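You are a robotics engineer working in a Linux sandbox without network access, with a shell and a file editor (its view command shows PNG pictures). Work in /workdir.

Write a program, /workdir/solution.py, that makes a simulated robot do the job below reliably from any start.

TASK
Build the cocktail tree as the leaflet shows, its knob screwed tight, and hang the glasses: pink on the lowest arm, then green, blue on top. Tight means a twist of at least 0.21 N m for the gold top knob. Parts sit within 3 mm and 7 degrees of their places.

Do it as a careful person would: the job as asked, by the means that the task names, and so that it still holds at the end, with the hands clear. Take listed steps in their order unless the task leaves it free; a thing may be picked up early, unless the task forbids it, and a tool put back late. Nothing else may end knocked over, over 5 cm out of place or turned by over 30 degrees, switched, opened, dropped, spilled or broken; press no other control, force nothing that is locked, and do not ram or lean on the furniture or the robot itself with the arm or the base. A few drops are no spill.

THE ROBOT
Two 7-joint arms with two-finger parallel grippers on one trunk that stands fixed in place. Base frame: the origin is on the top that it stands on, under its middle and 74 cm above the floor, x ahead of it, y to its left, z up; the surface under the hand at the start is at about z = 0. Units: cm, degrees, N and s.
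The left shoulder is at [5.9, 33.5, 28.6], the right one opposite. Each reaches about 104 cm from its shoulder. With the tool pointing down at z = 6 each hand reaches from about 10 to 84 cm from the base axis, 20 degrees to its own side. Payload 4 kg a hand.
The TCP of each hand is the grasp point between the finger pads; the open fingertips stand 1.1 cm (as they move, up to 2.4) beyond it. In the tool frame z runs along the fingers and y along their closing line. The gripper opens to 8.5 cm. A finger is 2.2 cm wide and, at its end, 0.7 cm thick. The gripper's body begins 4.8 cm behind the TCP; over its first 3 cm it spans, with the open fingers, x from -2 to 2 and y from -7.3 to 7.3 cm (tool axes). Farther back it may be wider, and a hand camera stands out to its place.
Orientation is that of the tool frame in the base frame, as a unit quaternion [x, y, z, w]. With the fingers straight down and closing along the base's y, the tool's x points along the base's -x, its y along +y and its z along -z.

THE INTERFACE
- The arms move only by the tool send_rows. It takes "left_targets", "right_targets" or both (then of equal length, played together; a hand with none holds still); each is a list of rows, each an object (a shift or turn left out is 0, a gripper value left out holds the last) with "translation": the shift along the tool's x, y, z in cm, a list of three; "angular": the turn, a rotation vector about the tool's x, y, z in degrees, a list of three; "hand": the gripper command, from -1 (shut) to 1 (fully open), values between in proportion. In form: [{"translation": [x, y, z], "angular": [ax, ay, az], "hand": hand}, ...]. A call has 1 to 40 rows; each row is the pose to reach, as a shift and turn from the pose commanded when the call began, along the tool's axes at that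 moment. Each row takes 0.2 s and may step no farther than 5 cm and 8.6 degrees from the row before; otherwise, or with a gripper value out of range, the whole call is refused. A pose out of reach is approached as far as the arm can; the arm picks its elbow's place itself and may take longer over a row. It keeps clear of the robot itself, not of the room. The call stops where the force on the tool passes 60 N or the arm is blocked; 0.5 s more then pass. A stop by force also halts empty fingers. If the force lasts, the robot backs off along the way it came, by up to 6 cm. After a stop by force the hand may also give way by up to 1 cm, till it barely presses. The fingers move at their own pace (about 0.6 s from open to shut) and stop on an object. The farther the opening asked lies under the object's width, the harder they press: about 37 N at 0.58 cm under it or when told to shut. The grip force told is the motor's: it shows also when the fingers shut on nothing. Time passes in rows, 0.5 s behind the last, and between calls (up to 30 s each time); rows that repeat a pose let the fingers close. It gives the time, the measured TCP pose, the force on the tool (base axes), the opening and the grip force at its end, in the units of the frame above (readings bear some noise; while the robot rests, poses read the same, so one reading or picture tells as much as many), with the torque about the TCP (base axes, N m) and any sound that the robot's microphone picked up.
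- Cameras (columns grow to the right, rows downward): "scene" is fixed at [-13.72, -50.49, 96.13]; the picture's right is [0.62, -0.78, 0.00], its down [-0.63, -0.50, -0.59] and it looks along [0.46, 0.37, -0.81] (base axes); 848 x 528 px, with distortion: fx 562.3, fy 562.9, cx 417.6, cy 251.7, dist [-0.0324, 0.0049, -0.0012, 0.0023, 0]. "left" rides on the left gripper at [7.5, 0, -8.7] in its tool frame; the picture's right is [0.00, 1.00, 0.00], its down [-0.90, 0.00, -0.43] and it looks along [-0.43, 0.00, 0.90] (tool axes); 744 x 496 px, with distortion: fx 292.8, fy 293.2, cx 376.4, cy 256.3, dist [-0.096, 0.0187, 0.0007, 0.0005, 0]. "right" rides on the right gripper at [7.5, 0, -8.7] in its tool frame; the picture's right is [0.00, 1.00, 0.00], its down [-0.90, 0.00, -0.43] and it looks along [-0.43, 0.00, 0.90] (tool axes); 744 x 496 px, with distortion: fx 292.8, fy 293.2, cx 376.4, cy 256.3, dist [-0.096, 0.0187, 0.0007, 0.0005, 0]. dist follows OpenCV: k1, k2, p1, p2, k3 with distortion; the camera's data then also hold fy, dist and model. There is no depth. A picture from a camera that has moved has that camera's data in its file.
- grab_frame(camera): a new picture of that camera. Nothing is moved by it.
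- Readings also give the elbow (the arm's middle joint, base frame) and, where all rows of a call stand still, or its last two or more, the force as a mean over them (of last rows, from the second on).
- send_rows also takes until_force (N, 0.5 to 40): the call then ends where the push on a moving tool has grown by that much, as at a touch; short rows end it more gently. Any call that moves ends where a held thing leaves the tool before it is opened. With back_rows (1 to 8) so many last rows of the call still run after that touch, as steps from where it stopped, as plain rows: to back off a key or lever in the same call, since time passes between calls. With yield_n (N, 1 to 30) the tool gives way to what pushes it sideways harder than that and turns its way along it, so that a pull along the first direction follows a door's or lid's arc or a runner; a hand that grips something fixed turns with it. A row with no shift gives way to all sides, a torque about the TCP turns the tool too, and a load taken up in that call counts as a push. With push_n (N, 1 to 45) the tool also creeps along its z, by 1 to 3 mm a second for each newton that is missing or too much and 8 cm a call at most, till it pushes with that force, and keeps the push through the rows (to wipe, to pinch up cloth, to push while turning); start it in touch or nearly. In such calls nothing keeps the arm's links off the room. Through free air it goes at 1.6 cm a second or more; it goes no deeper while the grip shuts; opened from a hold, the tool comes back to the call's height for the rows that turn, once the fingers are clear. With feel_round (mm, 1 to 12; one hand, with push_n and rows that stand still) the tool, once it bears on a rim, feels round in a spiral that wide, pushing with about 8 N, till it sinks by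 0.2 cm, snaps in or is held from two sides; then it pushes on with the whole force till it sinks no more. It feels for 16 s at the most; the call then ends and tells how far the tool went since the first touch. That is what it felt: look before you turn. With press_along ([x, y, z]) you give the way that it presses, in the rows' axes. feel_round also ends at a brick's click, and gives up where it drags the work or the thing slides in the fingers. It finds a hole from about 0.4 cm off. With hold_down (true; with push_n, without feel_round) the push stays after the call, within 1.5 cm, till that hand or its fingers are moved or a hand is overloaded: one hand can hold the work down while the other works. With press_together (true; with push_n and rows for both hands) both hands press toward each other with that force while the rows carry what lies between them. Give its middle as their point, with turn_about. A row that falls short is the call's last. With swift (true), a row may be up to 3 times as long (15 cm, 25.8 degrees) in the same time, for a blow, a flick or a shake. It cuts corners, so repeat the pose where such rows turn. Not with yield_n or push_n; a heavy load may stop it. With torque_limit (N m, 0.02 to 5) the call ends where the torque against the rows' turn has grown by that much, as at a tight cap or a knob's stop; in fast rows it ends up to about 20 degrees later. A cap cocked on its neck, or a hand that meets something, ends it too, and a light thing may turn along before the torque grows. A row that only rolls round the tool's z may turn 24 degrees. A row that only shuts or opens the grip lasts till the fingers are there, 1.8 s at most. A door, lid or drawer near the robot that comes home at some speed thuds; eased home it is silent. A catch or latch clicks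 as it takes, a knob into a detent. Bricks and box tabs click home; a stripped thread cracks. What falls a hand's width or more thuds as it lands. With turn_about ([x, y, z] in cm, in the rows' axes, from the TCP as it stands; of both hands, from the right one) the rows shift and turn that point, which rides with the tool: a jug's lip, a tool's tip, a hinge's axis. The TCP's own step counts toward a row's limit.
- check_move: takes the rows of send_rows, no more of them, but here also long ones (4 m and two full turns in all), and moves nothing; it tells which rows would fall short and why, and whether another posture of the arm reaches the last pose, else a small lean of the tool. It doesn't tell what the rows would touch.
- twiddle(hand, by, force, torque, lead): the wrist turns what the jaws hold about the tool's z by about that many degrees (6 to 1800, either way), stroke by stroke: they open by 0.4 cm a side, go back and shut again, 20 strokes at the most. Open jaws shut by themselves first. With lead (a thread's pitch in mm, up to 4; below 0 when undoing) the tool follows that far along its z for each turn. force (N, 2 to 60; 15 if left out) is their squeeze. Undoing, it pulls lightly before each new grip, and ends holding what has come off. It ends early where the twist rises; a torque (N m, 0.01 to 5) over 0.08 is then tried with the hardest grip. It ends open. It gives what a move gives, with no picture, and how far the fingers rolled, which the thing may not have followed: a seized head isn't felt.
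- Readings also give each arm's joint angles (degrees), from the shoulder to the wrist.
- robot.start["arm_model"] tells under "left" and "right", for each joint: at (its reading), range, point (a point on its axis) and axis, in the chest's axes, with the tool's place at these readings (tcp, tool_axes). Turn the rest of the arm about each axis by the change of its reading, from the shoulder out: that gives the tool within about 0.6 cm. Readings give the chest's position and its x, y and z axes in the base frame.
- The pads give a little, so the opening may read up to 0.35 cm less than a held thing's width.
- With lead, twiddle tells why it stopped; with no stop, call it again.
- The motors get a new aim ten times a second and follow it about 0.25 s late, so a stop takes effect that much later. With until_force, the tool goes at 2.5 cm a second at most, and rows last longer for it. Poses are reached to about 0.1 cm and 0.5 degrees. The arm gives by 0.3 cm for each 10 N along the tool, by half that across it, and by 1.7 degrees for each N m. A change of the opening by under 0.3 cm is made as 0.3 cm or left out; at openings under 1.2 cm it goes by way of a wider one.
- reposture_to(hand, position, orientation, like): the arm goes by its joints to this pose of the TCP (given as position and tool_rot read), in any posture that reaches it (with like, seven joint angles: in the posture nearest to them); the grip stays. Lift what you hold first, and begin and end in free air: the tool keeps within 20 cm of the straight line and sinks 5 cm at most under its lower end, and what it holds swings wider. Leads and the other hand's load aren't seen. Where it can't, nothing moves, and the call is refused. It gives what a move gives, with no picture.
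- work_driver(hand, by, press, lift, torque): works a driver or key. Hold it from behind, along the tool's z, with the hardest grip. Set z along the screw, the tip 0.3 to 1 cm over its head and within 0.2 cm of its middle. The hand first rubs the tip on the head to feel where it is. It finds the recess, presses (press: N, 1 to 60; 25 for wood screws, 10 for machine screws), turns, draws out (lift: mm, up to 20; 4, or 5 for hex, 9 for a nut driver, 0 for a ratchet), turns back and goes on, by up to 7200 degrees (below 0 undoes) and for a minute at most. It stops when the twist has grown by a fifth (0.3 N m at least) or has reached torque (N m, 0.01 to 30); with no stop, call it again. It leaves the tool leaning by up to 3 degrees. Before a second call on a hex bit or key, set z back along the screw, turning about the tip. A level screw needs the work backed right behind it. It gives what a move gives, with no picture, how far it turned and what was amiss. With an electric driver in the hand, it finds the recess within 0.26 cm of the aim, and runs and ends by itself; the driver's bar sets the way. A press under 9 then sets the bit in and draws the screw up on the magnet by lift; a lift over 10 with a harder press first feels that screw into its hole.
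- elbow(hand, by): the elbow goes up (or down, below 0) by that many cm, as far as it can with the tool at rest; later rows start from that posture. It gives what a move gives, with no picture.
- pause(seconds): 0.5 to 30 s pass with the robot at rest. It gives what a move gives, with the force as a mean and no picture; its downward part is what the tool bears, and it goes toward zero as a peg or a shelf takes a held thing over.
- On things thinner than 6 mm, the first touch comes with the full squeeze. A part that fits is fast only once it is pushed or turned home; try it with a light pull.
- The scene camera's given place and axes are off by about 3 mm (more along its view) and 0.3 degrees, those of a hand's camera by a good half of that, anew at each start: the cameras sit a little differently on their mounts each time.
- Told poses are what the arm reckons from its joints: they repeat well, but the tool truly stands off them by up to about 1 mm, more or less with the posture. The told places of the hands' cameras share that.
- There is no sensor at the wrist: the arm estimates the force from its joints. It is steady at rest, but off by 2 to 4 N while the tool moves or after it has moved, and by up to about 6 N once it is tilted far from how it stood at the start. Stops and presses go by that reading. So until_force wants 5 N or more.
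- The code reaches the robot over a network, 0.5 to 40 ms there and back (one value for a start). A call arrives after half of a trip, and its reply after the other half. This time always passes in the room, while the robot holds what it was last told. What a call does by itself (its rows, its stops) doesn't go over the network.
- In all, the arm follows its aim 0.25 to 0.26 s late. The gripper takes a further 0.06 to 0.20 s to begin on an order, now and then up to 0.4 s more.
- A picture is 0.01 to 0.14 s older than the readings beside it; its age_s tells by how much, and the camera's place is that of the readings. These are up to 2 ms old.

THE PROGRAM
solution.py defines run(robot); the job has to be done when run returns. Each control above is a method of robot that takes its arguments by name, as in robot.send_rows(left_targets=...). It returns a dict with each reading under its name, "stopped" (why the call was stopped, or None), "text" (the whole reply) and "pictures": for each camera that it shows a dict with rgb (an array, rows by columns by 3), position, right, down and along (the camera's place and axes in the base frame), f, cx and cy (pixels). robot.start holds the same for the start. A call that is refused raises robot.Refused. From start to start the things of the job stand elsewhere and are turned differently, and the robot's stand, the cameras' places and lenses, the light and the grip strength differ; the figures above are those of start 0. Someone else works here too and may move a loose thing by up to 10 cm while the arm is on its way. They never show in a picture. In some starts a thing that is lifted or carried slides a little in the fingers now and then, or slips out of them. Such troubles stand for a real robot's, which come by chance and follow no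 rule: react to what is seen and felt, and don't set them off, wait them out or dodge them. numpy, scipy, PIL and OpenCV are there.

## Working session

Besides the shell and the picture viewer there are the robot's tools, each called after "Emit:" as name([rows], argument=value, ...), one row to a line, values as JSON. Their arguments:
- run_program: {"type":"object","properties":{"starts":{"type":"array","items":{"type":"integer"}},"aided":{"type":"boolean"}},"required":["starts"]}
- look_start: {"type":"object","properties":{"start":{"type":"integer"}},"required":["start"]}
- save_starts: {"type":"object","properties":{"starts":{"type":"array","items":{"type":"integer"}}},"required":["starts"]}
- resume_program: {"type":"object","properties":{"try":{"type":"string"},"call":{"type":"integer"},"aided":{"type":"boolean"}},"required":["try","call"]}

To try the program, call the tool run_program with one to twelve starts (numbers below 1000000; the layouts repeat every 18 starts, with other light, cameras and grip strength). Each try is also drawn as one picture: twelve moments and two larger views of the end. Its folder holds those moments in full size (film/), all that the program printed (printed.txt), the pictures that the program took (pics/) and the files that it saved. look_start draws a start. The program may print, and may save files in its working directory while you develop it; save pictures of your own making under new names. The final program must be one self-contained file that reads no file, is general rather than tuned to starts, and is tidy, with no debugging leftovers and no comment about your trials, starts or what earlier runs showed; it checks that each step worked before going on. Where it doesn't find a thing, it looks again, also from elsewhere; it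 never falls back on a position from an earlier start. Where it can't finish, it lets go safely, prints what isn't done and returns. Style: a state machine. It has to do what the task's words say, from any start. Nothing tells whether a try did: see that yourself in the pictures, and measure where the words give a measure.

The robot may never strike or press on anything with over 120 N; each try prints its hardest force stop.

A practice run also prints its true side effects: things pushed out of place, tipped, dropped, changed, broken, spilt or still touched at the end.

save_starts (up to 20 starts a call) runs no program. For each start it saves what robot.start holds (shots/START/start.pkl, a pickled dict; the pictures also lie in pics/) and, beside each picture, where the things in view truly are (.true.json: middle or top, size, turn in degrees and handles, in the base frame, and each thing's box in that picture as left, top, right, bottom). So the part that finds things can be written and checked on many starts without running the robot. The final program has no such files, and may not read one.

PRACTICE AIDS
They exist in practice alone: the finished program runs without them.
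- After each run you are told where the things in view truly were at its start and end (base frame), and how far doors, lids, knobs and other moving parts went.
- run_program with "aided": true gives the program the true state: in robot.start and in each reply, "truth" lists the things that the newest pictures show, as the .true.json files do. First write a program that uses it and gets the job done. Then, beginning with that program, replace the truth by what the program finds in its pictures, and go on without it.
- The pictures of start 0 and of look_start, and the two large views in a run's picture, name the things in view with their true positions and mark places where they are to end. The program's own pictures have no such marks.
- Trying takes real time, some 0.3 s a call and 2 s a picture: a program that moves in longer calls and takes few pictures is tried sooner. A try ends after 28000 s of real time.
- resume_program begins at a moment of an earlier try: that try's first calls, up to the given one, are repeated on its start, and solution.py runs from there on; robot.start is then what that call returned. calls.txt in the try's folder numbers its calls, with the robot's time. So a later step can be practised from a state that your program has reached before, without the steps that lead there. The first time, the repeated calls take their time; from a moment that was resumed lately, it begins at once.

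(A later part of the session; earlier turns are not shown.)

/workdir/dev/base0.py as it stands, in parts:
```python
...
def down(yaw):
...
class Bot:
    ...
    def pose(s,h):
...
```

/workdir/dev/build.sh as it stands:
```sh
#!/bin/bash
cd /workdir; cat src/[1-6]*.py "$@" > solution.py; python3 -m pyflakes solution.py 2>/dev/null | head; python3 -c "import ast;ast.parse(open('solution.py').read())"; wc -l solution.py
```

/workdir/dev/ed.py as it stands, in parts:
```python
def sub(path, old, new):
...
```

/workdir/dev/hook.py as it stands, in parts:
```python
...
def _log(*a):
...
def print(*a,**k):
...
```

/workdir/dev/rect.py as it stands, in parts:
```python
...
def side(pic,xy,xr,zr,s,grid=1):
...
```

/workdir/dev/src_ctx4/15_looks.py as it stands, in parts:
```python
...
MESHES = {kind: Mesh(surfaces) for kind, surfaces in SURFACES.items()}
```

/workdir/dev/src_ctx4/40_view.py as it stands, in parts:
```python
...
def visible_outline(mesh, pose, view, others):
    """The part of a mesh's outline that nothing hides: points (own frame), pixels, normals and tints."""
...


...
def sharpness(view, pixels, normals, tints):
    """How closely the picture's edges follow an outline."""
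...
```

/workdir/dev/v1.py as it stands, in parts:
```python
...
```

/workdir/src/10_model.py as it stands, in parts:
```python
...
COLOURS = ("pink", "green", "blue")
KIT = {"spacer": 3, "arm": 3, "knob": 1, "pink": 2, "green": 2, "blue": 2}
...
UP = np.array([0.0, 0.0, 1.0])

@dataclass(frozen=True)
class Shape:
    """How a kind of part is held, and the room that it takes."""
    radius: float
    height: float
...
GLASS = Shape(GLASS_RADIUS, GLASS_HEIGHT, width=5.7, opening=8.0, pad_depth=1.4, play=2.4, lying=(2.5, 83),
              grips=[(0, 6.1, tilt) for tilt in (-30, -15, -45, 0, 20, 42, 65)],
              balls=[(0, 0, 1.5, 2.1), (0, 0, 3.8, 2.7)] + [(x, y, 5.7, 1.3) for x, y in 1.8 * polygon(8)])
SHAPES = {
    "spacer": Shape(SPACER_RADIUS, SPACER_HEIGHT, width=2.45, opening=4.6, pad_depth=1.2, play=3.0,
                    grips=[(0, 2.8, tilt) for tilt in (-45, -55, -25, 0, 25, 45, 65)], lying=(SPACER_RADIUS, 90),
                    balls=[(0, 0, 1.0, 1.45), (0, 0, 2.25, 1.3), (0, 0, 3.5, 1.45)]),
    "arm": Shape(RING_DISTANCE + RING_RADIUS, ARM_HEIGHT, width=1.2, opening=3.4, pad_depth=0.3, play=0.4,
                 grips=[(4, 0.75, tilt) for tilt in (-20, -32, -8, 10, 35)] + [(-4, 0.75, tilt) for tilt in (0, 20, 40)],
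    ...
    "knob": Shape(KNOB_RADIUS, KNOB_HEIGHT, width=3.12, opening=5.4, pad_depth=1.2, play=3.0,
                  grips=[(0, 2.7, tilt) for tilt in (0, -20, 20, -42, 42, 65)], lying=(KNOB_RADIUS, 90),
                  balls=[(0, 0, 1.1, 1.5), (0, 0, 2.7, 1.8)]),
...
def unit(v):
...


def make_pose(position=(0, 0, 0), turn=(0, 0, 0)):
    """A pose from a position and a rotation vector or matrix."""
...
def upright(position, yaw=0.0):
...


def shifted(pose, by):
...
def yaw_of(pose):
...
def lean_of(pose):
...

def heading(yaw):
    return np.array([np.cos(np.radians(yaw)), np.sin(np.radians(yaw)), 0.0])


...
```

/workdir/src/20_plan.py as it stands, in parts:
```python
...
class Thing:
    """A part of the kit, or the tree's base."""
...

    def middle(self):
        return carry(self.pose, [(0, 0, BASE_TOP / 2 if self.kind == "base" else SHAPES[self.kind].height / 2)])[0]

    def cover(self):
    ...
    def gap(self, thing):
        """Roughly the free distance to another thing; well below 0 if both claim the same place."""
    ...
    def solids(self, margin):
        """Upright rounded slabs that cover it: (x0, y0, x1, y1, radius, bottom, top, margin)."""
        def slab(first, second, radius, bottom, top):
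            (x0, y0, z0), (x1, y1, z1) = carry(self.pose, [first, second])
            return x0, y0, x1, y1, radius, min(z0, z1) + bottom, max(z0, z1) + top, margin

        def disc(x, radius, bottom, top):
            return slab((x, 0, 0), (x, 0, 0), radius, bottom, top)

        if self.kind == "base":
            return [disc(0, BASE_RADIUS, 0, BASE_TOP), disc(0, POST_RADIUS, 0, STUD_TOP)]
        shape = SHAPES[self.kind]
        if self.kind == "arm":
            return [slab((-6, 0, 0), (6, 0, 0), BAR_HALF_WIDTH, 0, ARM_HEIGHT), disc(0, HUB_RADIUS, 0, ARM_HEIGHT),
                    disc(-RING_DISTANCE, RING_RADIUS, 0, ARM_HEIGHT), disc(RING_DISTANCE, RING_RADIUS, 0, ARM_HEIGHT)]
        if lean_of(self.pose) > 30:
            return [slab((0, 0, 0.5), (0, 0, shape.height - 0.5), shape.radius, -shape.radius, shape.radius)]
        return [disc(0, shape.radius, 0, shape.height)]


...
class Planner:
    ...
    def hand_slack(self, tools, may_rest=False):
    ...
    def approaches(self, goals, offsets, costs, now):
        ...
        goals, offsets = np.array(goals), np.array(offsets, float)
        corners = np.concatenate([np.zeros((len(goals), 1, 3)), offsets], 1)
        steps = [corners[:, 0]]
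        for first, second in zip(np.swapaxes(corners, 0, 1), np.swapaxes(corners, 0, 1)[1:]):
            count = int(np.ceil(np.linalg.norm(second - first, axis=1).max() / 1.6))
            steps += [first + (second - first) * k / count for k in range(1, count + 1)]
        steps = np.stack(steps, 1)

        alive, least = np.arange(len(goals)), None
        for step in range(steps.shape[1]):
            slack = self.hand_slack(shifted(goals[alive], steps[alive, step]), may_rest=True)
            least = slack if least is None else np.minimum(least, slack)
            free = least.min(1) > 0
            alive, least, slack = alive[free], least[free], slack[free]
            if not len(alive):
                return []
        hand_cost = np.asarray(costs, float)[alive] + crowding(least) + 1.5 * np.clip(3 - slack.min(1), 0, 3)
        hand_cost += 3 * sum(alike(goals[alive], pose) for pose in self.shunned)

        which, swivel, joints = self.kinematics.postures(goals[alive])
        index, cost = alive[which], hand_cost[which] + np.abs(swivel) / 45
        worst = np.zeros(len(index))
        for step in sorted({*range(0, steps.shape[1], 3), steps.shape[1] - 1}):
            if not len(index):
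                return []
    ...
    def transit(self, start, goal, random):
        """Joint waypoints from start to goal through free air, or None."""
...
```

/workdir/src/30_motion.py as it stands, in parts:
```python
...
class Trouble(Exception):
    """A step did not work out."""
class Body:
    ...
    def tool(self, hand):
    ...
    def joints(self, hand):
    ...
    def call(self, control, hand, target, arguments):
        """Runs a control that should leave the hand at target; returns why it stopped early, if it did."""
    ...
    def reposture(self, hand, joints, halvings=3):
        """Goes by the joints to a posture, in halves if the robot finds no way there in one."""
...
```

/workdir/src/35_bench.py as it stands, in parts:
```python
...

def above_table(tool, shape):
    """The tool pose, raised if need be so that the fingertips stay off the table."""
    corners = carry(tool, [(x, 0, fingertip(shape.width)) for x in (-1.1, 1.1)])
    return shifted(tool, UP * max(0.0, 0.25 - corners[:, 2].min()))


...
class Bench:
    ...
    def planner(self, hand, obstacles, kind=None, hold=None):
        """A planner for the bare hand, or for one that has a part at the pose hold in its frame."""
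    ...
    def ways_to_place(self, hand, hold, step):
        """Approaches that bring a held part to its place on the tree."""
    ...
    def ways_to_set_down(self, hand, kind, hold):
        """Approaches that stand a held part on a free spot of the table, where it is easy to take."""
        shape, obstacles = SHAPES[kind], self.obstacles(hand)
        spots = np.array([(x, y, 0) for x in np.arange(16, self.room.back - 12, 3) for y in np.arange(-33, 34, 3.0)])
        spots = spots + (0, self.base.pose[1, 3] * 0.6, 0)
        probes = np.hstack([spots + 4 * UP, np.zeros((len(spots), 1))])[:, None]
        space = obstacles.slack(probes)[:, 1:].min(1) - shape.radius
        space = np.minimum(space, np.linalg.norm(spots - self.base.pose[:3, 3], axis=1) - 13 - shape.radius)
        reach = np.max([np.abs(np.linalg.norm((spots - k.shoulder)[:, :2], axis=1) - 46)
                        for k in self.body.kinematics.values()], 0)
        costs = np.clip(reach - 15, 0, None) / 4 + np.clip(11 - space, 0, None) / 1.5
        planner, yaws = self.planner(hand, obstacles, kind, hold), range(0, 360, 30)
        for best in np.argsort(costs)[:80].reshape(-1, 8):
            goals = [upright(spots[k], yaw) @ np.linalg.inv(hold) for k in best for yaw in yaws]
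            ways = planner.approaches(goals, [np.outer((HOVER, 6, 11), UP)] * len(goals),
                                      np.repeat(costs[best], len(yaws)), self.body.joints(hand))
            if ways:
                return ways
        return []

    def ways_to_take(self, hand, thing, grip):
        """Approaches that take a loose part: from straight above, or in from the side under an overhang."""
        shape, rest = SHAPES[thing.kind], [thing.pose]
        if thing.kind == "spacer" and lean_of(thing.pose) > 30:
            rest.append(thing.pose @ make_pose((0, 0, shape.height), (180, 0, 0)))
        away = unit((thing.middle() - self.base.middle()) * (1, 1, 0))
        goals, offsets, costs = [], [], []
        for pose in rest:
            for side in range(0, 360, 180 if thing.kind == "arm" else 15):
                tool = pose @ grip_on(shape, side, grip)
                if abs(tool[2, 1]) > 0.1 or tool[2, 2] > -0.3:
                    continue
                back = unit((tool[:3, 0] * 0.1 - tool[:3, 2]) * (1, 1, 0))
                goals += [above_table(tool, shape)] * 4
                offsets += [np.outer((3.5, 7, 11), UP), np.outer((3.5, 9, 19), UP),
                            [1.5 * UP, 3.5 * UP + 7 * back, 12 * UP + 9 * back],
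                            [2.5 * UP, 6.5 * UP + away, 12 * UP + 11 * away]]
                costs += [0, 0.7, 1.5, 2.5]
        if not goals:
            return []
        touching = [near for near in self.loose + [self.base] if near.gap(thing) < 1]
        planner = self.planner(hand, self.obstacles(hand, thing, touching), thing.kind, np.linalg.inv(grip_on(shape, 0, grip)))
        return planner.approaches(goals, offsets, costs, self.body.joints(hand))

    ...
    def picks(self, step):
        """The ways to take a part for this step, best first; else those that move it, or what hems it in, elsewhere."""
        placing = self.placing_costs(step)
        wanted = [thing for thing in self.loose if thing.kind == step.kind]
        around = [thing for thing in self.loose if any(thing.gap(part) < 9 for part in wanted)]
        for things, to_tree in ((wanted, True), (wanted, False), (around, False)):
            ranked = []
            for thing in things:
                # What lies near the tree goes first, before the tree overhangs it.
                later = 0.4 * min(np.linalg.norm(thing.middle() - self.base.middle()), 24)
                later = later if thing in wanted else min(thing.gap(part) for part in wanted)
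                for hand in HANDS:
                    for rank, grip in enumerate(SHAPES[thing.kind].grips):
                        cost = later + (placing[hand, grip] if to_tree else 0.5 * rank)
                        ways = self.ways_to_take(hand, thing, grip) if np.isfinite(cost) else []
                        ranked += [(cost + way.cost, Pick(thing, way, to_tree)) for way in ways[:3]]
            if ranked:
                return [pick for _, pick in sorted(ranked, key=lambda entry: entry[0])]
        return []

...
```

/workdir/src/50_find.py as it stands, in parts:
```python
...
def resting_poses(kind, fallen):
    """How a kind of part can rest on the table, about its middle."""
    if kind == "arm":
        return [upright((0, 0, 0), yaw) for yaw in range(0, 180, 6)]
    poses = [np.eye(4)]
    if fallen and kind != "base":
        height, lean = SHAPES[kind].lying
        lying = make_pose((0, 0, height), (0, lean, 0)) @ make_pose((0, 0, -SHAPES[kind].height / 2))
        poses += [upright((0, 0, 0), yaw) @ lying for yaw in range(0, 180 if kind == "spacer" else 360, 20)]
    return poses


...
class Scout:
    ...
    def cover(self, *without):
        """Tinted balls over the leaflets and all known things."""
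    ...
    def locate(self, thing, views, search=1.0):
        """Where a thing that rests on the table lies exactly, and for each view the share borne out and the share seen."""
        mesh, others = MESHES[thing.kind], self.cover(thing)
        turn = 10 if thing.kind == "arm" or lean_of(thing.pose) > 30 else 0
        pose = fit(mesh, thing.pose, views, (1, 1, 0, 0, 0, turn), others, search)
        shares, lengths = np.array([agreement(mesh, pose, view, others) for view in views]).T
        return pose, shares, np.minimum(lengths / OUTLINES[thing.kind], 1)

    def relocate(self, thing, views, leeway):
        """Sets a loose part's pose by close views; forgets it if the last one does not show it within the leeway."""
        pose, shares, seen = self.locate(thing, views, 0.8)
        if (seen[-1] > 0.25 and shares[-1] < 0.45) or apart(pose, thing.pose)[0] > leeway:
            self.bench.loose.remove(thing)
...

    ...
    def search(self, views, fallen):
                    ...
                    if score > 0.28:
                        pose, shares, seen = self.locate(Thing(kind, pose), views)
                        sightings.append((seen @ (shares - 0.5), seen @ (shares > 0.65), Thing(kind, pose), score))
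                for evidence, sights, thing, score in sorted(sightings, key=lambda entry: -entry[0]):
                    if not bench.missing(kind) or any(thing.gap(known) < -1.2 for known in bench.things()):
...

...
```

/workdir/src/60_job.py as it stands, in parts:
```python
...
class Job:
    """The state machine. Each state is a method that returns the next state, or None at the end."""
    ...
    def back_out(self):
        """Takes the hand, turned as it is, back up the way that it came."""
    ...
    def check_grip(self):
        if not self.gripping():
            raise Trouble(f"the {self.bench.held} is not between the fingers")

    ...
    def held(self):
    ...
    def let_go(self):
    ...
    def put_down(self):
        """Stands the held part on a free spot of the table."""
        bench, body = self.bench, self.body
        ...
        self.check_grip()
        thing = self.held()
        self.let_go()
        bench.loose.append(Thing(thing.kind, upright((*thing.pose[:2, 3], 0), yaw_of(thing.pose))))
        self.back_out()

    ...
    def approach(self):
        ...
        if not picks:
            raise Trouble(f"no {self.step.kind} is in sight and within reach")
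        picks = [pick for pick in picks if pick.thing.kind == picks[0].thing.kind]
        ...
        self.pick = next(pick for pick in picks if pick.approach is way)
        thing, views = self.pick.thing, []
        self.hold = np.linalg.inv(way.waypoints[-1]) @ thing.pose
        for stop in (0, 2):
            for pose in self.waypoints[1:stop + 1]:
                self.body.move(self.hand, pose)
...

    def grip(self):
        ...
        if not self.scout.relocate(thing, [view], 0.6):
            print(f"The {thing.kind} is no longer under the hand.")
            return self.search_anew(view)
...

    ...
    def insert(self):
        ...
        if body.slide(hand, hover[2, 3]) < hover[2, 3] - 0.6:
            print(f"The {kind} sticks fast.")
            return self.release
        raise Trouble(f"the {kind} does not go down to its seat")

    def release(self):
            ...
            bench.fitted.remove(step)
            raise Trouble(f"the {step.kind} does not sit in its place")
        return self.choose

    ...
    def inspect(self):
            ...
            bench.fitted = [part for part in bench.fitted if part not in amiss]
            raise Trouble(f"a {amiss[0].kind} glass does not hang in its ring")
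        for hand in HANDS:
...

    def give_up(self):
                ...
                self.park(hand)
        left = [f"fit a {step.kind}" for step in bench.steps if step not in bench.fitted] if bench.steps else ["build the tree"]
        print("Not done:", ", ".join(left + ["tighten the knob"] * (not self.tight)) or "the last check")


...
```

```bash
cd /workdir; for s in 2 9 11 7; do echo "--- $s"; grep -n "PRINT" runs/021_start$s/log.txt | cut -c1-170 | head -9; done; n=$(grep -n "fell short" runs/021_start2/log.txt | head -1| cut -d: -f1); sed -n $((n-14)),$((n+12))p runs/021_start2/log.txt | cut -c1-220
```

```text
--- 2
31:  98.9 PRINT Setback: STRESS toppled spacer.
109: 282.5 PRINT Setback: the arm does not go down to its seat.
255: 585.4 PRINT Setback: STRESS toppled knob.
258: 588.0 PRINT Setback: the left hand was stopped: the move fell short.
314: 903.7 PRINT Setback: STRESS toppled pink.
469:1172.8 PRINT The tree is built, its knob is tight and the glasses hang.
--- 9
20:  73.5 PRINT Setback: STRESS toppled spacer.
80: 214.7 PRINT Setback: the arm does not go down to its seat.
131: 301.6 PRINT Setback: no arm has a way to get there.
134: 301.6 PRINT Setback: no arm has a way to get there.
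137: 301.6 PRINT Setback: no arm has a way to get there.
140: 301.6 PRINT Setback: no arm has a way to get there.
143: 301.6 PRINT Setback: no arm has a way to get there.
146: 301.6 PRINT Setback: no arm has a way to get there.
149: 301.6 PRINT Setback: no arm has a way to get there.
--- 11
72: 161.5 PRINT Setback: STRESS toppled spacer.
115: 236.9 PRINT Setback: the right arm was stopped on its way: stopped (right hand): the held thing left the tool; the commanded pose is now the measured one.
160: 302.2 PRINT Setback: no arm has a way to get there.
163: 302.2 PRINT Setback: no arm has a way to get there.
166: 302.2 PRINT Setback: no arm has a way to get there.
169: 302.2 PRINT Setback: no arm has a way to get there.
172: 302.2 PRINT Setback: no arm has a way to get there.
175: 302.2 PRINT Setback: no arm has a way to get there.
178: 302.2 PRINT Setback: no arm has a way to get there.
--- 7
73: 181.6 PRINT Setback: STRESS toppled spacer.
140: 313.7 PRINT Setback: no arm has a way to get there.
143: 313.7 PRINT Setback: no arm has a way to get there.
146: 313.7 PRINT Setback: no arm has a way to get there.
149: 313.7 PRINT Setback: no arm has a way to get there.
152: 313.7 PRINT Setback: no arm has a way to get there.
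155: 313.7 PRINT Setback: no arm has a way to get there.
158: 313.7 PRINT Setback: no arm has a way to get there.
161: 313.7 PRINT Setback: no arm has a way to get there.
 567.8 == choose arm left cpu 64
 567.8 == approach knob left cpu 64
 571.7  #340 send_rows left [28.51 16.86 28.57] left [ 0.    0.01 -0.  ] F [-1.4, -1.3, -0.6] gap 5.41 
 574.3   #342 at left [42.5  -5.14 14.9 ] tilt 0 cost 1.1
 574.3   #343 relocate True knob [42.6  -5.09  0.  ] moved 0.11 [1.] [1.] err [ 0.    0.01 -0.05] yaw -115.0 tilt 0
 576.4   #346 relocate True knob [42.62 -5.1   0.  ] moved 0.02 [1. 1.] [1.   0.96] err [ 0.02  0.   -0.05] yaw -115.0 tilt 0
 576.4 == grip knob left cpu 67
 578.5  #347 send_rows left [42.59 -5.1   3.9 ] left [-0.03 -0.   -0.  ] F [-1.0, -0.8, 1.0] gap 5.41 
 578.5   #348 relocate True knob [42.62 -5.12  0.  ] moved 0.03 [1.] [1.] err [ 0.02 -0.02 -0.05] yaw -115.0 tilt 0
 580.1  #349 send_rows left [42.59 -5.1   3.92] left [-0.03 -0.    0.02] F [-0.9, -0.8, 0.8] gap 3.17 
 584.5  #352 send_rows left [42.85 -5.51  6.17] left [-0.05  0.09 -0.02] F [-1.7, -2.7, 1.1] gap 8.51 
 585.4 PRINT Setback: STRESS toppled knob.
 585.4 == recover knob left cpu 67
 587.0  #354 send_rows left [42.74 -5.42  8.17] left [-0.01  0.01 -0.02] F [-1.5, -1.5, 0.9] gap 5.44 
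 588.0 PRINT Setback: the left hand was stopped: the move fell short.
 588.0 == recover knob left cpu 67
 588.0 == search knob left cpu 67
 588.0   missing ['knob'] hunches [('knob', array([44.22, -6.08,  1.58])), ('knob', array([47.97, 19.67,  1.58])), ('knob', array([55.49, 79.2 ,  1.58])), ('knob', array([51.83, 75.25,  1.58]))] loose []
 588.0   lookout [44.22 -6.08  1.58]
 591.0  #358 send_rows left [42.72 -5.31  9.6 ] left [-0.02 -0.01 -0.03] F [-1.1, -1.5, 1.0] gap 8.51 
 593.9   #360 at left [44.22  1.42 29.88] tilt 0 cost 0.9
 593.9 == search knob left cpu 68
 593.9   missing [] hunches [] loose [('knob', array([44.2, -6.1,  1.6]), 90)]
 593.9 == measure_tree knob left cpu 69
 598.9   #363 at left [29.56 27.37 35.2 ] tilt 0 cost 1.1
 600.5   tree True [25.76 20.9  -0.  ] 6.0 err [-0.04  0.1   0.05] yaw 67.0 tilt 0
 600.5 == choose knob left cpu 70
```

```bash
cd /workdir; sed -n 108,135p runs/021_start11/log.txt | cut -c1-250; grep -h -B1 "left the tool" runs/0{14,15,19,21}*/log.txt | grep -v PRINT | cut -c1-200 | grep "left the tool" | head -20
```

```text
 228.3   #153 relocate True arm [40.91  8.11  0.  ] moved 0.05 [1. 1.] [0.82 0.66] err [-0.09  0.21  0.  ] yaw -84.0 tilt 0
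 228.3 == grip arm right cpu 38
 230.3  #154 send_rows right [41.41  3.37  2.89] left [ 0.   -0.05  0.01] F [0.0, 0.6, 0.2] gap 3.36 
 230.3   #155 relocate True arm [40.89  8.1   0.  ] moved 0.02 [1.] [0.54] err [-0.11  0.2   0.  ] yaw -84.0 tilt 0
 231.9  #156 send_rows right [41.42  3.37  2.89] left [ 0.01 -0.05  0.01] F [0.2, 0.5, 0.1] gap 1.2 
 231.9 == carry arm right cpu 39
 236.9  #160 reposture_to right [42.36 -4.05 18.04] left [  2.42  20.97 -10.54] F [1.0, -1.5, -0.1] gap 0.0 ['heard: thud', 'stopped (right hand): the held thing left the tool']
 236.9 PRINT Setback: the right arm was stopped on its way: stopped (right hand): the held thing left the tool; the commanded pose is now the measured one.
 236.9 == recover arm right cpu 39
 238.8  #161 send_rows right [42.27 -3.93 18.02] left [-0.09  0.12 -0.02] F [0.3, -1.1, -0.5] gap 3.4 
 238.8 == search arm right cpu 39
 238.8   missing [] hunches [] loose [('spacer', array([ 17.8, -40.1,   1.2]), 90)]
 238.8 == measure_tree arm right cpu 41
 242.6  #164 send_rows right [42.27 -3.93 18.02] left [-0.09  0.12 -0.02] F [0.4, -1.2, -0.6] gap 8.51 
 244.7   #166 at right [ 31.55 -17.69  30.2 ] tilt 0 cost 0.8
 246.3   tree True [ 35.33 -24.26   0.  ] -10.1 err [-0.07  0.04  0.05] yaw 50.0 tilt 0
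 246.3 == choose arm right cpu 41
 249.5 == approach arm right cpu 41
 252.5  #174 send_rows right [ 31.48 -17.73  30.23] left [-0.07 -0.04  0.03] F [-0.3, -1.0, -1.1] gap 3.36 
 254.8   #176 at right [15.66 11.82 13.88] tilt -20 cost 1.5
 254.8   #177 relocate True arm [11.37 13.11  0.  ] moved 0.24 [1.] [0.84] err [-0.13  0.01  0.  ] yaw -18.0 tilt 0
 256.7   #180 relocate True arm [11.33 13.13  0.  ] moved 0.04 [1.   0.98] [0.84 0.65] err [-0.17  0.03  0.  ] yaw -18.0 tilt 0
 256.7 == grip arm right cpu 43
 258.7  #181 send_rows right [15.83 11.61  2.9 ] left [ 0.01 -0.05  0.02] F [0.1, -0.2, 0.6] gap 3.36 
 258.7   #182 relocate True arm [11.31 13.15  0.  ] moved 0.04 [0.97] [0.54] err [-0.19  0.05  0.  ] yaw -18.0 tilt 0
 260.3  #183 send_rows right [15.83 11.61  2.91] left [ 0.01 -0.05  0.03] F [0.1, -0.2, 0.9] gap 1.2 
 260.3 == carry arm right cpu 43
 266.5   #188 at right [ 39.98 -25.09  28.58] tilt -20 cost 1.3
 106.4  #63 send_rows right [30.43 12.36  9.98] left [0.02 0.   0.03] F [0.2, -0.3, -1.3] gap 0.0 ['stopped in row 2 (right hand): the held thing left the tool; the commanded pose is now the measured 
 320.1  #230 send_rows right [ 41.44 -36.65  11.42] left [-0.02  0.03 -3.52] F [0.7, 0.1, 0.1] gap 0.0 ['stopped in row 1 (right hand): the held thing left the tool; the commanded pose is now the meas
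 199.4  #128 send_rows left [19.8  54.84  9.95] left [0.   0.01 0.01] F [-0.2, -0.2, -0.4] gap 0.0 ['stopped in row 2 (left hand): the held thing left the tool; the commanded pose is now the measured 
 451.8  #282 send_rows left [30.17 54.04  6.37] left [ 0.02  0.02 -0.01] F [-0.4, -0.4, 0.6] gap 0.0 ['stopped in row 2 (left hand): the held thing left the tool']
 210.2  #124 send_rows right [34.74 12.7  13.93] left [ 0.01 -0.01  0.05] F [0.7, -0.8, -2.1] gap 0.0 ['heard: thud', 'stopped in row 2 (right hand): the held thing left the tool']
 692.3  #312 reposture_to left [25.18 -6.83 17.65] left [-0.04  0.    0.02] F [-2.0, -3.8, -1.6] gap 0.0 ['stopped (left hand): the held thing left the tool']
 236.9  #160 reposture_to right [42.36 -4.05 18.04] left [  2.42  20.97 -10.54] F [1.0, -1.5, -0.1] gap 0.0 ['heard: thud', 'stopped (right hand): the held thing left the tool']grep: runs/015*/log.txt: No such file or directory
```

```bash
cd /workdir/dev; cat ed.py; cp -r ../src src_ctx5; cat > e1.py <<'E'
from ed import *
sub('10_model.py','for tilt in (-30, -15, -45, 0, 20, 42, 65)]','for tilt in (-30, -15, -45, 0, 20, 42, 65, 85, 125)]')
sub('10_model.py','for tilt in (-45, -55, -25, 0, 25, 45, 65)]','for tilt in (-45, -55, -25, 0, 25, 45, 65, 90)]')
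sub('10_model.py','for tilt in (0, -20, 20, -42, 42, 65)]','for tilt in (0, -20, 20, -42, 42, 65, 90, 125)]')
sub('10_model.py','''

@dataclass(frozen=True)
class Shape:''','''

def name_of(kind):
    return kind + " glass" if kind in COLOURS else kind


@dataclass(frozen=True)
class Shape:''')
sub('20_plan.py','''an arm

    def middle(self):''','''an arm
    set_aside: bool = False     # whether the robot has put it where it is on the table

    def lies(self):
        return 30 < lean_of(self.pose) < 150

    def reversed(self):
        """Its pose if it rested the other way round: end for end, or upside down."""
        middle = make_pose(self.middle())
        return middle @ make_pose(turn=180 * (UP if self.lies() else self.pose[:3, 0])) @ np.linalg.inv(middle) @ self.pose

    def middle(self):''')
sub('20_plan.py','''        if lean_of(self.pose) > 30:
''','''        if self.lies():
''')
sub('20_plan.py','return [disc(0, shape.radius, 0, shape.height)]','return [slab((0, 0, 0), (0, 0, shape.height), shape.radius, 0, 0)]')
sub('20_plan.py','''        alive, least = np.arange(len(goals)), None
        for step in range(steps.shape[1]):
            slack = self.hand_slack(shifted(goals[alive], steps[alive, step]), may_rest=True)
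            least = slack if least is None else np.minimum(least, slack)
            free = least.min(1) > 0
            alive, least, slack = alive[free], least[free], slack[free]
            if not len(alive):
                return []
''','''        alive, least = np.flatnonzero(points_down(goals)), np.inf
        for step in range(steps.shape[1]):
            if not len(alive):
                return []
            slack = self.hand_slack(shifted(goals[alive], steps[alive, step]), may_rest=True)
            least = np.minimum(least, slack)
            free = least.min(1) > 0
            alive, least, slack = alive[free], least[free], slack[free]
''')
sub('10_model.py','''def heading(yaw):''','''def points_down(tool):
    return tool[..., 2, 2] < -0.3


def heading(yaw):''')
sub('35_bench.py','''def above_table(''','''def on_its_side(shape, axis):
    """The pose of a round part that is tipped over about a level axis, with its middle over the origin."""
    height, lean = shape.lying
    return make_pose(height * UP, lean * unit(axis)) @ make_pose(-shape.height / 2 * UP)


def above_table(''')
sub('35_bench.py','''stand a held part on a free spot of the table, where it is easy to take."""
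        shape, obstacles = SHAPES[kind], self.obstacles(hand)
''','''put a held part on a free spot of the table: upright if the hold allows, else on its side."""
        shape, obstacles, grip = SHAPES[kind], self.obstacles(hand), np.linalg.inv(hold)
        if not points_down(grip):
            grip = min((on_its_side(shape, way * grip[:3, 1]) @ grip for way in (1, -1)), key=lambda tool: tool[2, 2])
''')
sub('35_bench.py','upright(spots[k], yaw) @ np.linalg.inv(hold) for k in best','upright(spots[k], yaw) @ grip for k in best')
sub('35_bench.py','''        shape, rest = SHAPES[thing.kind], [thing.pose]
        if thing.kind == "spacer" and lean_of(thing.pose) > 30:
            rest.append(thing.pose @ make_pose((0, 0, shape.height), (180, 0, 0)))
''','''        shape = SHAPES[thing.kind]
        rest = [thing.pose, thing.reversed()] if thing.kind == "spacer" else [thing.pose]
''')
sub('35_bench.py','or tool[2, 2] > -0.3:','or not points_down(tool):')
sub('35_bench.py','if any(thing.gap(part) < 9 for part in wanted)]','if not thing.set_aside and any(thing.gap(part) < 9 for part in wanted)]')
sub('50_find.py','''        height, lean = SHAPES[kind].lying
        lying = make_pose((0, 0, height), (0, lean, 0)) @ make_pose((0, 0, -SHAPES[kind].height / 2))
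''','''        lying = on_its_side(SHAPES[kind], (0, 1, 0))
''')
sub('50_find.py','or lean_of(thing.pose) > 30 else 0','or thing.lies() else 0')
sub('50_find.py','''    def relocate(self''','''    def right_way_round(self, thing, views):
        """A part that may have fallen, end for end if the views show that more sharply."""
        def plainness(trial):
            trial.pose, _, seen = self.locate(trial, views)
            return seen @ [sharpness(view, *visible_outline(MESHES[trial.kind], trial.pose, view, self.cover())[1:]) for view in views]

        return max(thing, Thing(thing.kind, thing.reversed()), key=plainness)

    def relocate(self''')
sub('50_find.py','''                        pose, shares, seen = self.locate(Thing(kind, pose), views)
                        sightings.append((seen @ (shares - 0.5), seen @ (shares > 0.65), Thing(kind, pose), score))
''','''                        thing = Thing(kind, pose)
                        if fallen and kind in ("knob", *COLOURS):
                            thing = self.right_way_round(thing, views)
                        thing.pose, shares, seen = self.locate(thing, views)
                        sightings.append((seen @ (shares - 0.5), seen @ (shares > 0.65), thing, score))
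''')
sub('60_job.py','''        thing, views = self.pick.thing, []
''','''        thing, views = self.pick.thing, []
        if thing.kind == "spacer" and way.waypoints[-1][:3, 2] @ thing.pose[:3, 2] > 0:
            thing.pose = thing.reversed()       # it is alike at both ends
''')
sub('60_job.py','''        thing = self.held()
        self.let_go()
        bench.loose.append(Thing(thing.kind, upright((*thing.pose[:2, 3], 0), yaw_of(thing.pose))))
''','''        bench.loose.append(Thing(bench.held, self.waypoints[-1] @ self.hold, set_aside=True))
        self.let_go()
''')
sub('60_job.py','"""Stands the held part on a free spot of the table."""','"""Puts the held part on a free spot of the table."""')
sub('60_job.py','f"the {self.bench.held} is not','f"the {name_of(self.bench.held)} is not')
sub('60_job.py','f"no {self.step.kind} is in','f"no {name_of(self.step.kind)} is in')
sub('60_job.py','f"The {thing.kind} is no longer','f"The {name_of(thing.kind)} is no longer')
sub('60_job.py','f"The {kind} sticks','f"The {name_of(kind)} sticks')
sub('60_job.py','f"the {kind} does not go','f"the {name_of(kind)} does not go')
sub('60_job.py','f"the {step.kind} does not sit','f"the {name_of(step.kind)} does not sit')
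sub('60_job.py','f"a {amiss[0].kind} glass does','f"a {name_of(amiss[0].kind)} does')
sub('60_job.py','''        left = [f"fit a {step.kind}" for step in bench.steps if step not in bench.fitted] if bench.steps else ["build the tree"]
        print("Not done:", ", ".join(left + ["tighten the knob"] * (not self.tight)) or "the last check")
''','''        counts = {kind: count - sum(part.kind == kind for part in bench.fitted) for kind, count in KIT.items()}
        left = [f"{count} x {name_of(kind)} to fit" for kind, count in counts.items() if count]
        print("Not done:", ", ".join(left + ["the knob to tighten"] * (not self.tight)) or "the last check")
''')
E
python3 e1.py && cd .. && dev/build.sh && cd dev && python3 v1.py
```

```text
def sub(path, old, new):
    path='/workdir/src/'+path if '/' not in path else path
    s=open(path).read(); assert s.count(old)==1,(path,old,s.count(old)); open(path,'w').write(s.replace(old,new))
def between(path, a, b, new):
    path='/workdir/src/'+path if '/' not in path else path
    s=open(path).read(); i=s.index(a); j=s.index(b,i) if b else len(s); open(path,'w').write(s[:i]+new+s[j:])
1917 solution.py
021/0#568 knob [42.85  1.79  0.  ] [119, 179, -121] [('pink', array([ 34.4, -26.5,   3.3]), 0, 0), ('pink', array([ 59.1, -19.1,   3.3]), 0, 0), ('green', array([ 47.2, -44.7,   3.3]), 0, 0), ('green', array([ 28.8, -49.4,   3.3]), 0, 0), ('blue', array([ 24.8, -19.3,   3.3]), 0, 0), ('blue', array([17.7,  3.4,  3.3]), 0, 0), ('knob', array([28.7, 10.4,  1.6]), 90, -6)]
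{('l', 0): 2.2, ('l', -20): 2.8, ('l', 20): 3.5, ('l', -42): 3.9, ('l', 42): 4.7, ('l', 65): 5.4, ('l', 90): inf, ('l', 125): inf, ('r', 0): 1.8, ('r', -20): 2.8, ('r', 20): 3.1, ('r', -42): 4.0, ('r', 42): 4.4, ('r', 65): 5.3, ('r', 90): inf, ('r', 125): inf}
{('l', 0): 0, ('l', -20): 0, ('l', 20): 0, ('l', -42): 0, ('l', 42): 0, ('l', 65): 0, ('l', 90): 17, ('l', 125): 0, ('r', 0): 0, ('r', -20): 0, ('r', 20): 0, ('r', -42): 0, ('r', 42): 0, ('r', 65): 0, ('r', 90): 19, ('r', 125): 18}
014/10#758 blue [ 17.52 -16.55   0.  ] [-12, 48, 108] [('blue', array([ 36. , -10.6,   2.5]), 83, 130)]
{('l', -30): 2.4, ('l', -15): 3.2, ('l', -45): 3.3, ('l', 0): 4.2, ('l', 20): 3.5, ('l', 42): 4.1, ('l', 65): 5.4, ('l', 85): inf, ('l', 125): inf, ('r', -30): 1.9, ('r', -15): 2.5, ('r', -45): 3.1, ('r', 0): 4.1, ('r', 20): 4.3, ('r', 42): 5.1, ('r', 65): 5.7, ('r', 85): inf, ('r', 125): inf}
{('l', -30): 0, ('l', -15): 0, ('l', -45): 0, ('l', 0): 0, ('l', 20): 0, ('l', 42): 0, ('l', 65): 0, ('l', 85): 17, ('l', 125): 0, ('r', -30): 0, ('r', -15): 0, ('r', -45): 0, ('r', 0): 0, ('r', 20): 0, ('r', 42): 0, ('r', 65): 0, ('r', 85): 21, ('r', 125): 20}
```

```bash
cd /workdir/dev; cat > e2.py <<'E'
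from ed import *
sub('20_plan.py','''        alive, least = np.flatnonzero(points_down(goals)), np.inf
        for step in range(steps.shape[1]):
            if not len(alive):
                return []
            slack = self.hand_slack(shifted(goals[alive], steps[alive, step]), may_rest=True)
            least = np.minimum(least, slack)
            free = least.min(1) > 0
            alive, least, slack = alive[free], least[free], slack[free]
''','''        alive, least = np.arange(len(goals)), np.inf
        for step in range(steps.shape[1]):
            slack = self.hand_slack(shifted(goals[alive], steps[alive, step]), may_rest=True)
            least = np.minimum(least, slack)
            free = (least.min(1) > 0) & points_down(goals[alive])
            alive, least, slack = alive[free], least[free], slack[free]
            if not len(alive):
                return []
''')
E
python3 e2.py
cat > stressB.py <<'E'
# ======== stress: drop parts early in the carry
_done=[]; _carry=Job.carry; _rng=[None]
def _drop(self):
    k=self.bench.held; key='glass' if k in COLOURS else k; b=self.body; h=self.hand
    if _rng[0] is None: _rng[0]=np.random.default_rng(int(abs(self.bench.base.pose[0,3])*1000))
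    R=_rng[0]
    if _done.count(key)<1+(key=='glass') and (key=='knob' or R.random()<0.45):
        _done.append(key); self.back_out()
        ways=self.bench.ways_to_place(h,self.hold,self.step)
        if ways:
            pl=self.bench.planner(h,self.bench.obstacles(h,other_parked=False),k,self.hold); path=pl.transit(b.joints(h),ways[0].joints,self.random)
            if path: b.reposture(h,b.joints(h)+R.uniform(0.05,0.4)*(path[0]-b.joints(h)))
        o=R.normal(0,1,3)*(1,1,0); o=o/np.linalg.norm(o)*R.uniform(0.2,0.8); o=o@b.commanded[h][:3,:3]
        b.call('send_rows',h,None,{h+'_targets':[{'translation':(o*n).tolist(),'hand':1.0} for n in (1,2,3)]})
        _log('  STRESS dropped',k,self.held().middle())
        raise Trouble('STRESS dropped '+k)
    return _carry(self)
Job.carry=_drop
E
cd ..; dev/build.sh dev/hook.py dev/stressB.py
```

```text
1997 solution.py
```

Emit:
run_program(starts=[11,5,7,0,9,1], aided=true)

```text
start 11: the program ran to its end; ended at 1090 s after 656 calls; force stops 0; side effects: ct blue0 was dropped, not set down; ct knob was dropped, not set down; ct arm1 was dropped, not set down; picture: runs/022_start11/film.png
truly, at the start (base frame, cm): tree base middle [35.4, -24.3, 10.3], turned 50.0 degrees; short black spacer middle [38.9, -40.3, 2.3], turned -107.0 degrees; gold tree arm middle [11.5, 13.1, 0.6], turned -18.0 degrees; pink tasting glass middle [57.3, -20.8, 3.3], turned -125.0 degrees; short black spacer middle [49.9, -55.9, 2.3], turned 174.0 degrees; gold tree arm middle [30.8, 7.8, 0.6], turned -86.0 degrees; green tasting glass middle [15.2, -29.0, 3.3], turned 8.0 degrees; green tasting glass middle [34.6, -50.9, 3.3], turned 30.0 degrees; short black spacer middle [20.2, -41.9, 2.3], turned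 -137.0 degrees; gold tree arm middle [41.0, 7.9, 0.6], turned -84.0 degrees; blue tasting glass middle [49.0, -46.7, 3.3], turned -129.0 degrees; blue tasting glass middle [56.0, -32.2, 3.3], turned -111.0 degrees; gold top knob middle [13.8, -59.9, 2.2], turned -81.0 degrees; leaflet middle [58.9, 13.0, 13.3], turned -90.0 degrees
truly, at the end (base frame, cm): tree base middle [35.4, -24.3, 10.3], turned 50.0 degrees; short black spacer middle [35.4, -24.2, 4.6], turned -72.0 degrees; gold tree arm middle [35.4, -24.3, 13.2], turned -11.0 degrees; pink tasting glass middle [32.5, -16.2, 8.6], turned 97.0 degrees; pink tasting glass middle [38.3, -32.5, 8.6], turned -76.0 degrees; short black spacer middle [35.4, -24.2, 16.0], turned -122.0 degrees; gold tree arm middle [35.4, -24.3, 18.9], turned -129.0 degrees; green tasting glass middle [27.0, -22.6, 14.3], turned 88.0 degrees; green tasting glass middle [43.9, -26.0, 14.3], turned 19.0 degrees; short black spacer middle [35.4, -24.4, 10.3], turned -146.0 degrees; gold tree arm middle [35.4, -24.3, 7.5], turned -71.0 degrees; blue tasting glass middle [30.4, -31.9, 21.3], turned -66.0 degrees; blue tasting glass middle [40.7, -17.6, 20.0], turned -119.0 degrees; gold top knob middle [35.4, -24.3, 21.6], turned -110.0 degrees
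Setback: STRESS dropped spacer.
A part is no longer where it was.
Setback: STRESS dropped arm.
Setback: STRESS dropped knob.
Setback: STRESS dropped green.
Setback: STRESS dropped blue.
The tree is built, its knob is tight and the glasses hang.

start 5: the program ran to its end; ended at 1596 s after 918 calls; force stops 0; side effects: ct arm1 was dropped, not set down; ct green0 was dropped, not set down; ct knob was dropped, not set down; picture: runs/022_start5/film.png
truly, at the start (base frame, cm): tree base middle [29.6, 31.8, 10.3], turned -14.0 degrees; short black spacer middle [25.4, 9.4, 2.3], turned 11.0 degrees; gold tree arm middle [7.7, 50.1, 0.6], turned -64.0 degrees; pink tasting glass middle [44.7, 31.2, 3.3], turned 20.0 degrees; pink tasting glass middle [56.4, 17.0, 3.3], turned -84.0 degrees; short black spacer middle [39.4, -11.9, 2.3], turned -77.0 degrees; gold tree arm middle [29.2, 63.3, 0.6], turned 101.0 degrees; green tasting glass middle [17.7, 14.2, 3.3], turned 72.0 degrees; green tasting glass middle [46.9, -3.3, 3.3], turned -176.0 degrees; short black spacer middle [5.6, 13.4, 2.3], turned -32.0 degrees; gold tree arm middle [40.0, 60.7, 0.6], turned -80.0 degrees; blue tasting glass middle [8.0, 6.8, 3.3], turned 174.0 degrees; blue tasting glass middle [33.5, 13.5, 3.3], turned 124.0 degrees; gold top knob middle [35.6, -1.4, 2.2], turned -20.0 degrees; leaflet middle [57.7, 62.3, 13.3], turned -86.0 degrees
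truly, at the end (base frame, cm): tree base middle [29.6, 31.8, 10.3], turned -14.0 degrees; short black spacer middle [29.6, 31.9, 16.0], turned -105.0 degrees; gold tree arm middle [29.6, 31.9, 18.9], turned 165.0 degrees; pink tasting glass middle [23.5, 25.8, 8.6], turned -55.0 degrees; pink tasting glass middle [35.6, 38.0, 8.6], turned -162.0 degrees; short black spacer middle [29.6, 31.8, 4.6], turned -2.0 degrees; gold tree arm middle [29.6, 31.8, 13.2], turned -74.0 degrees; green tasting glass middle [27.3, 40.1, 14.3], turned 137.0 degrees; green tasting glass middle [32.0, 23.8, 14.3], turned -85.0 degrees; short black spacer middle [29.6, 31.9, 10.3], turned 75.0 degrees; gold tree arm middle [29.6, 31.8, 7.5], turned 45.0 degrees; blue tasting glass middle [37.7, 29.6, 20.0], turned 25.0 degrees; blue tasting glass middle [21.4, 34.2, 20.0], turned 80.0 degrees; gold top knob middle [29.6, 31.8, 21.6], turned 77.0 degrees
truly, parts that move: door lever turns from 0 (shut) to 40 (open) degrees: -0 at the start, -0 to -0 on the way, -0 at the end
Setback: STRESS dropped spacer.
Setback: STRESS dropped arm.
The arm is no longer under the hand.
Setback: no spacer is in sight and within reach.
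Setback: the tree does not look as it should.
Setback: STRESS dropped knob.
The knob is no longer under the hand.
Setback: STRESS dropped pink.
Setback: STRESS dropped green.
The tree is built, its knob is tight and the glasses hang.

start 7: the program ran to its end; ended at 1169 s after 703 calls; force stops 0; side effects: none; picture: runs/022_start7/film.png
truly, at the start (base frame, cm): tree base middle [20.0, 23.7, 10.3], turned -6.0 degrees; short black spacer middle [15.7, -5.9, 2.3], turned -70.0 degrees; gold tree arm middle [17.6, 50.8, 0.6], turned -118.0 degrees; pink tasting glass middle [36.5, -0.6, 3.3], turned -88.0 degrees; pink tasting glass middle [55.7, 19.9, 3.3], turned 154.0 degrees; short black spacer middle [50.2, 8.0, 2.3], turned 132.0 degrees; gold tree arm middle [30.4, 50.3, 0.6], turned -87.0 degrees; green tasting glass middle [41.4, 12.2, 3.3], turned 92.0 degrees; green tasting glass middle [10.9, -20.1, 3.3], turned -108.0 degrees; short black spacer middle [63.5, -4.0, 2.3], turned -156.0 degrees; gold tree arm middle [43.1, 47.0, 0.6], turned -88.0 degrees; blue tasting glass middle [13.8, 5.7, 3.3], turned -99.0 degrees; blue tasting glass middle [39.3, -12.2, 3.3], turned 94.0 degrees; gold top knob middle [26.7, -6.1, 2.2], turned -26.0 degrees; leaflet middle [58.0, 52.6, 13.3], turned -90.0 degrees
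truly, at the end (base frame, cm): tree base middle [20.0, 23.7, 10.3], turned -6.0 degrees; short black spacer middle [20.0, 23.6, 16.0], turned 42.0 degrees; gold tree arm middle [20.0, 23.7, 13.2], turned 115.0 degrees; pink tasting glass middle [14.9, 16.7, 8.6], turned 117.0 degrees; pink tasting glass middle [24.9, 30.6, 8.6], turned -61.0 degrees; short black spacer middle [19.9, 23.6, 4.6], turned 155.0 degrees; gold tree arm middle [20.0, 23.7, 7.5], turned -126.0 degrees; green tasting glass middle [23.5, 15.8, 14.3], turned -1.0 degrees; green tasting glass middle [16.4, 31.4, 14.3], turned -101.0 degrees; short black spacer middle [19.9, 23.7, 10.3], turned -66.0 degrees; gold tree arm middle [20.0, 23.7, 18.9], turned 175.0 degrees; blue tasting glass middle [11.4, 24.3, 20.0], turned -105.0 degrees; blue tasting glass middle [28.5, 22.8, 20.0], turned 89.0 degrees; gold top knob middle [20.0, 23.7, 21.6], turned 158.0 degrees
Setback: STRESS dropped spacer.
Setback: STRESS dropped arm.
Setback: the left hand was stopped: stopped in row 2 (left hand): the held thing left the tool; the commanded 
Setback: STRESS dropped knob.
Setback: STRESS dropped green.
Setback: STRESS dropped green.
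The tree is built, its knob is tight and the glasses hang.

start 0: the program ran to its end; ended at 1240 s after 726 calls; force stops 0; side effects: ct pink1 was dropped, not set down; ct green0 was dropped, not set down; ct knob was dropped, not set down; picture: runs/022_start0/film.png
truly, at the start (base frame, cm): tree base middle [42.7, 1.9, 10.3], turned -1.0 degrees; short black spacer middle [35.6, -16.8, 2.3], turned -168.0 degrees; gold tree arm middle [9.5, 20.8, 0.6], turned 14.0 degrees; pink tasting glass middle [59.3, -19.0, 3.3], turned -126.0 degrees; pink tasting glass middle [34.6, -26.3, 3.3], turned 53.0 degrees; short black spacer middle [13.0, -38.5, 2.3], turned 26.0 degrees; gold tree arm middle [30.4, 28.7, 0.6], turned -106.0 degrees; green tasting glass middle [29.0, -49.3, 3.3], turned -100.0 degrees; green tasting glass middle [47.4, -44.5, 3.3], turned -173.0 degrees; short black spacer middle [29.6, -10.6, 2.3], turned -100.0 degrees; gold tree arm middle [41.3, 33.6, 0.6], turned -85.0 degrees; blue tasting glass middle [25.0, -19.1, 3.3], turned -158.0 degrees; blue tasting glass middle [17.8, 3.6, 3.3], turned -120.0 degrees; gold top knob middle [32.0, -36.4, 2.2], turned 70.0 degrees; leaflet middle [57.8, 36.9, 13.3], turned -91.0 degrees
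truly, at the end (base frame, cm): tree base middle [42.7, 1.9, 10.3], turned -1.0 degrees; gold tree arm middle [42.8, 1.8, 18.9], turned -120.0 degrees; pink tasting glass middle [38.8, 9.3, 8.6], turned 127.0 degrees; pink tasting glass middle [46.8, -5.8, 8.6], turned 118.0 degrees; gold tree arm middle [42.7, 1.8, 7.5], turned 119.0 degrees; green tasting glass middle [34.3, 2.0, 14.3], turned -84.0 degrees; gold tree arm middle [42.8, 1.8, 13.2], turned 179.0 degrees; blue tasting glass middle [38.4, -5.3, 20.0], turned 141.0 degrees; blue tasting glass middle [47.1, 9.1, 20.0], turned 104.0 degrees; gold top knob middle [42.7, 1.9, 21.6], turned 11.0 degrees
Setback: STRESS dropped spacer.
A part is no longer where it was.
Setback: STRESS dropped knob.
Setback: the left hand was stopped: stopped in row 2 (left hand): the held thing left the tool; the commanded 
Setback: STRESS dropped pink.
Setback: STRESS dropped green.
The green glass is no longer under the hand.
The tree is built, its knob is tight and the glasses hang.

start 9: the program ran to its end; ended at 938 s after 572 calls; force stops 0; side effects: ct pink0 was dropped, not set down; ct knob was dropped, not set down; ct arm1 was dropped, not set down; picture: runs/022_start9/film.png
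truly, at the start (base frame, cm): tree base middle [31.4, -6.1, 10.3], turned 91.0 degrees; short black spacer middle [34.2, -33.8, 2.3], turned 158.0 degrees; gold tree arm middle [11.1, 6.5, 0.6], turned -88.0 degrees; pink tasting glass middle [50.8, -19.2, 3.3], turned 79.0 degrees; pink tasting glass middle [56.9, -35.9, 3.3], turned 100.0 degrees; short black spacer middle [19.6, -41.0, 2.3], turned -80.0 degrees; gold tree arm middle [32.8, 16.8, 0.6], turned -85.0 degrees; green tasting glass middle [24.5, -31.5, 3.3], turned -18.0 degrees; green tasting glass middle [12.3, -13.9, 3.3], turned -152.0 degrees; short black spacer middle [45.6, -51.1, 2.3], turned 4.0 degrees; gold tree arm middle [42.2, 22.0, 0.6], turned -84.0 degrees; blue tasting glass middle [28.8, -57.3, 3.3], turned -30.0 degrees; blue tasting glass middle [34.1, -25.5, 3.3], turned -39.0 degrees; gold top knob middle [26.1, -42.6, 2.2], turned -36.0 degrees; leaflet middle [58.1, 25.3, 13.3], turned -89.0 degrees; leaflet middle [58.9, -83.0, 13.3], turned -90.0 degrees
truly, at the end (base frame, cm): tree base middle [31.4, -6.1, 10.3], turned 91.0 degrees; gold tree arm middle [31.4, -6.1, 18.9], turned -89.0 degrees; pink tasting glass middle [23.8, -2.0, 8.6], turned -129.0 degrees; pink tasting glass middle [39.0, -10.2, 8.6], turned -34.0 degrees; short black spacer middle [31.4, -6.1, 16.0], turned -95.0 degrees; gold tree arm middle [31.4, -6.1, 7.5], turned -28.0 degrees; green tasting glass middle [24.1, -10.4, 14.3], turned 147.0 degrees; green tasting glass middle [38.8, -1.7, 14.3], turned -91.0 degrees; gold tree arm middle [31.4, -6.1, 13.2], turned 30.0 degrees; blue tasting glass middle [31.4, -14.6, 20.0], turned -44.0 degrees; blue tasting glass middle [31.2, 2.4,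 20.0], turned -68.0 degrees; gold top knob middle [31.4, -6.1, 21.6], turned -122.0 degrees
Setback: STRESS dropped arm.
Setback: STRESS dropped knob.
A part is no longer where it was.
Setback: STRESS dropped pink.
Setback: STRESS dropped pink.
The tree is built, its knob is tight and the glasses hang.

start 1: the program ran to its end; ended at 910 s after 549 calls; force stops 0; side effects: none; picture: runs/022_start1/film.png
truly, at the start (base frame, cm): tree base middle [26.5, 45.5, 10.3], turned -85.0 degrees; short black spacer middle [27.1, 57.3, 2.3], turned 172.0 degrees; gold tree arm middle [7.0, 59.3, 0.6], turned -132.0 degrees; pink tasting glass middle [18.3, 30.7, 3.3], turned -10.0 degrees; pink tasting glass middle [33.1, 17.4, 3.3], turned -33.0 degrees; short black spacer middle [5.9, 46.0, 2.3], turned 11.0 degrees; gold tree arm middle [24.5, 75.4, 0.6], turned -78.0 degrees; green tasting glass middle [11.5, 21.1, 3.3], turned 141.0 degrees; green tasting glass middle [52.2, 35.4, 3.3], turned 101.0 degrees; short black spacer middle [39.8, 43.2, 2.3], turned -93.0 degrees; gold tree arm middle [36.6, 71.7, 0.6], turned -87.0 degrees; blue tasting glass middle [23.7, 16.8, 3.3], turned -164.0 degrees; blue tasting glass middle [56.5, 17.1, 3.3], turned 130.0 degrees; gold top knob middle [36.3, 25.3, 2.2], turned -124.0 degrees; leaflet middle [53.9, -28.0, 13.3], turned -90.0 degrees
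truly, at the end (base frame, cm): tree base middle [26.5, 45.5, 10.3], turned -85.0 degrees; short black spacer middle [26.5, 45.5, 4.7], turned 146.0 degrees; gold tree arm middle [7.6, 60.2, 0.6], turned -128.0 degrees; pink tasting glass middle [18.3, 30.7, 3.3], turned -10.0 degrees; pink tasting glass middle [33.1, 17.4, 3.3], turned -33.0 degrees; short black spacer middle [-10.9, 54.5, 1.3], turned -143.0 degrees; gold tree arm middle [26.5, 45.5, 7.5], turned 95.0 degrees; green tasting glass middle [11.5, 21.1, 3.3], turned 141.0 degrees; green tasting glass middle [52.2, 35.4, 3.3], turned 101.0 degrees; short black spacer middle [26.5, 45.5, 10.4], turned -89.0 degrees; gold tree arm middle [26.5, 45.6, 13.2], turned 156.0 degrees; blue tasting glass middle [23.7, 16.8, 3.3], turned -164.0 degrees; blue tasting glass middle [56.5, 17.1, 3.3], turned 130.0 degrees; gold top knob middle [36.3, 25.3, 2.2], turned -124.0 degrees
Setback: the left hand was stopped: stopped in row 2 (left hand): the held thing left the tool; the commanded 
Setback: STRESS dropped spacer.
Setback: no spacer is in sight and within reach.
Setback: the tree does not look as it should.
Setback: the tree does not look as it should.
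Setback: no spacer is in sight and within reach.
Not done: 1 x spacer to fit, 1 x arm to fit, 1 x knob to fit, 2 x pink glass to fit, 2 x green glass to fit, 2 x blue gl
```

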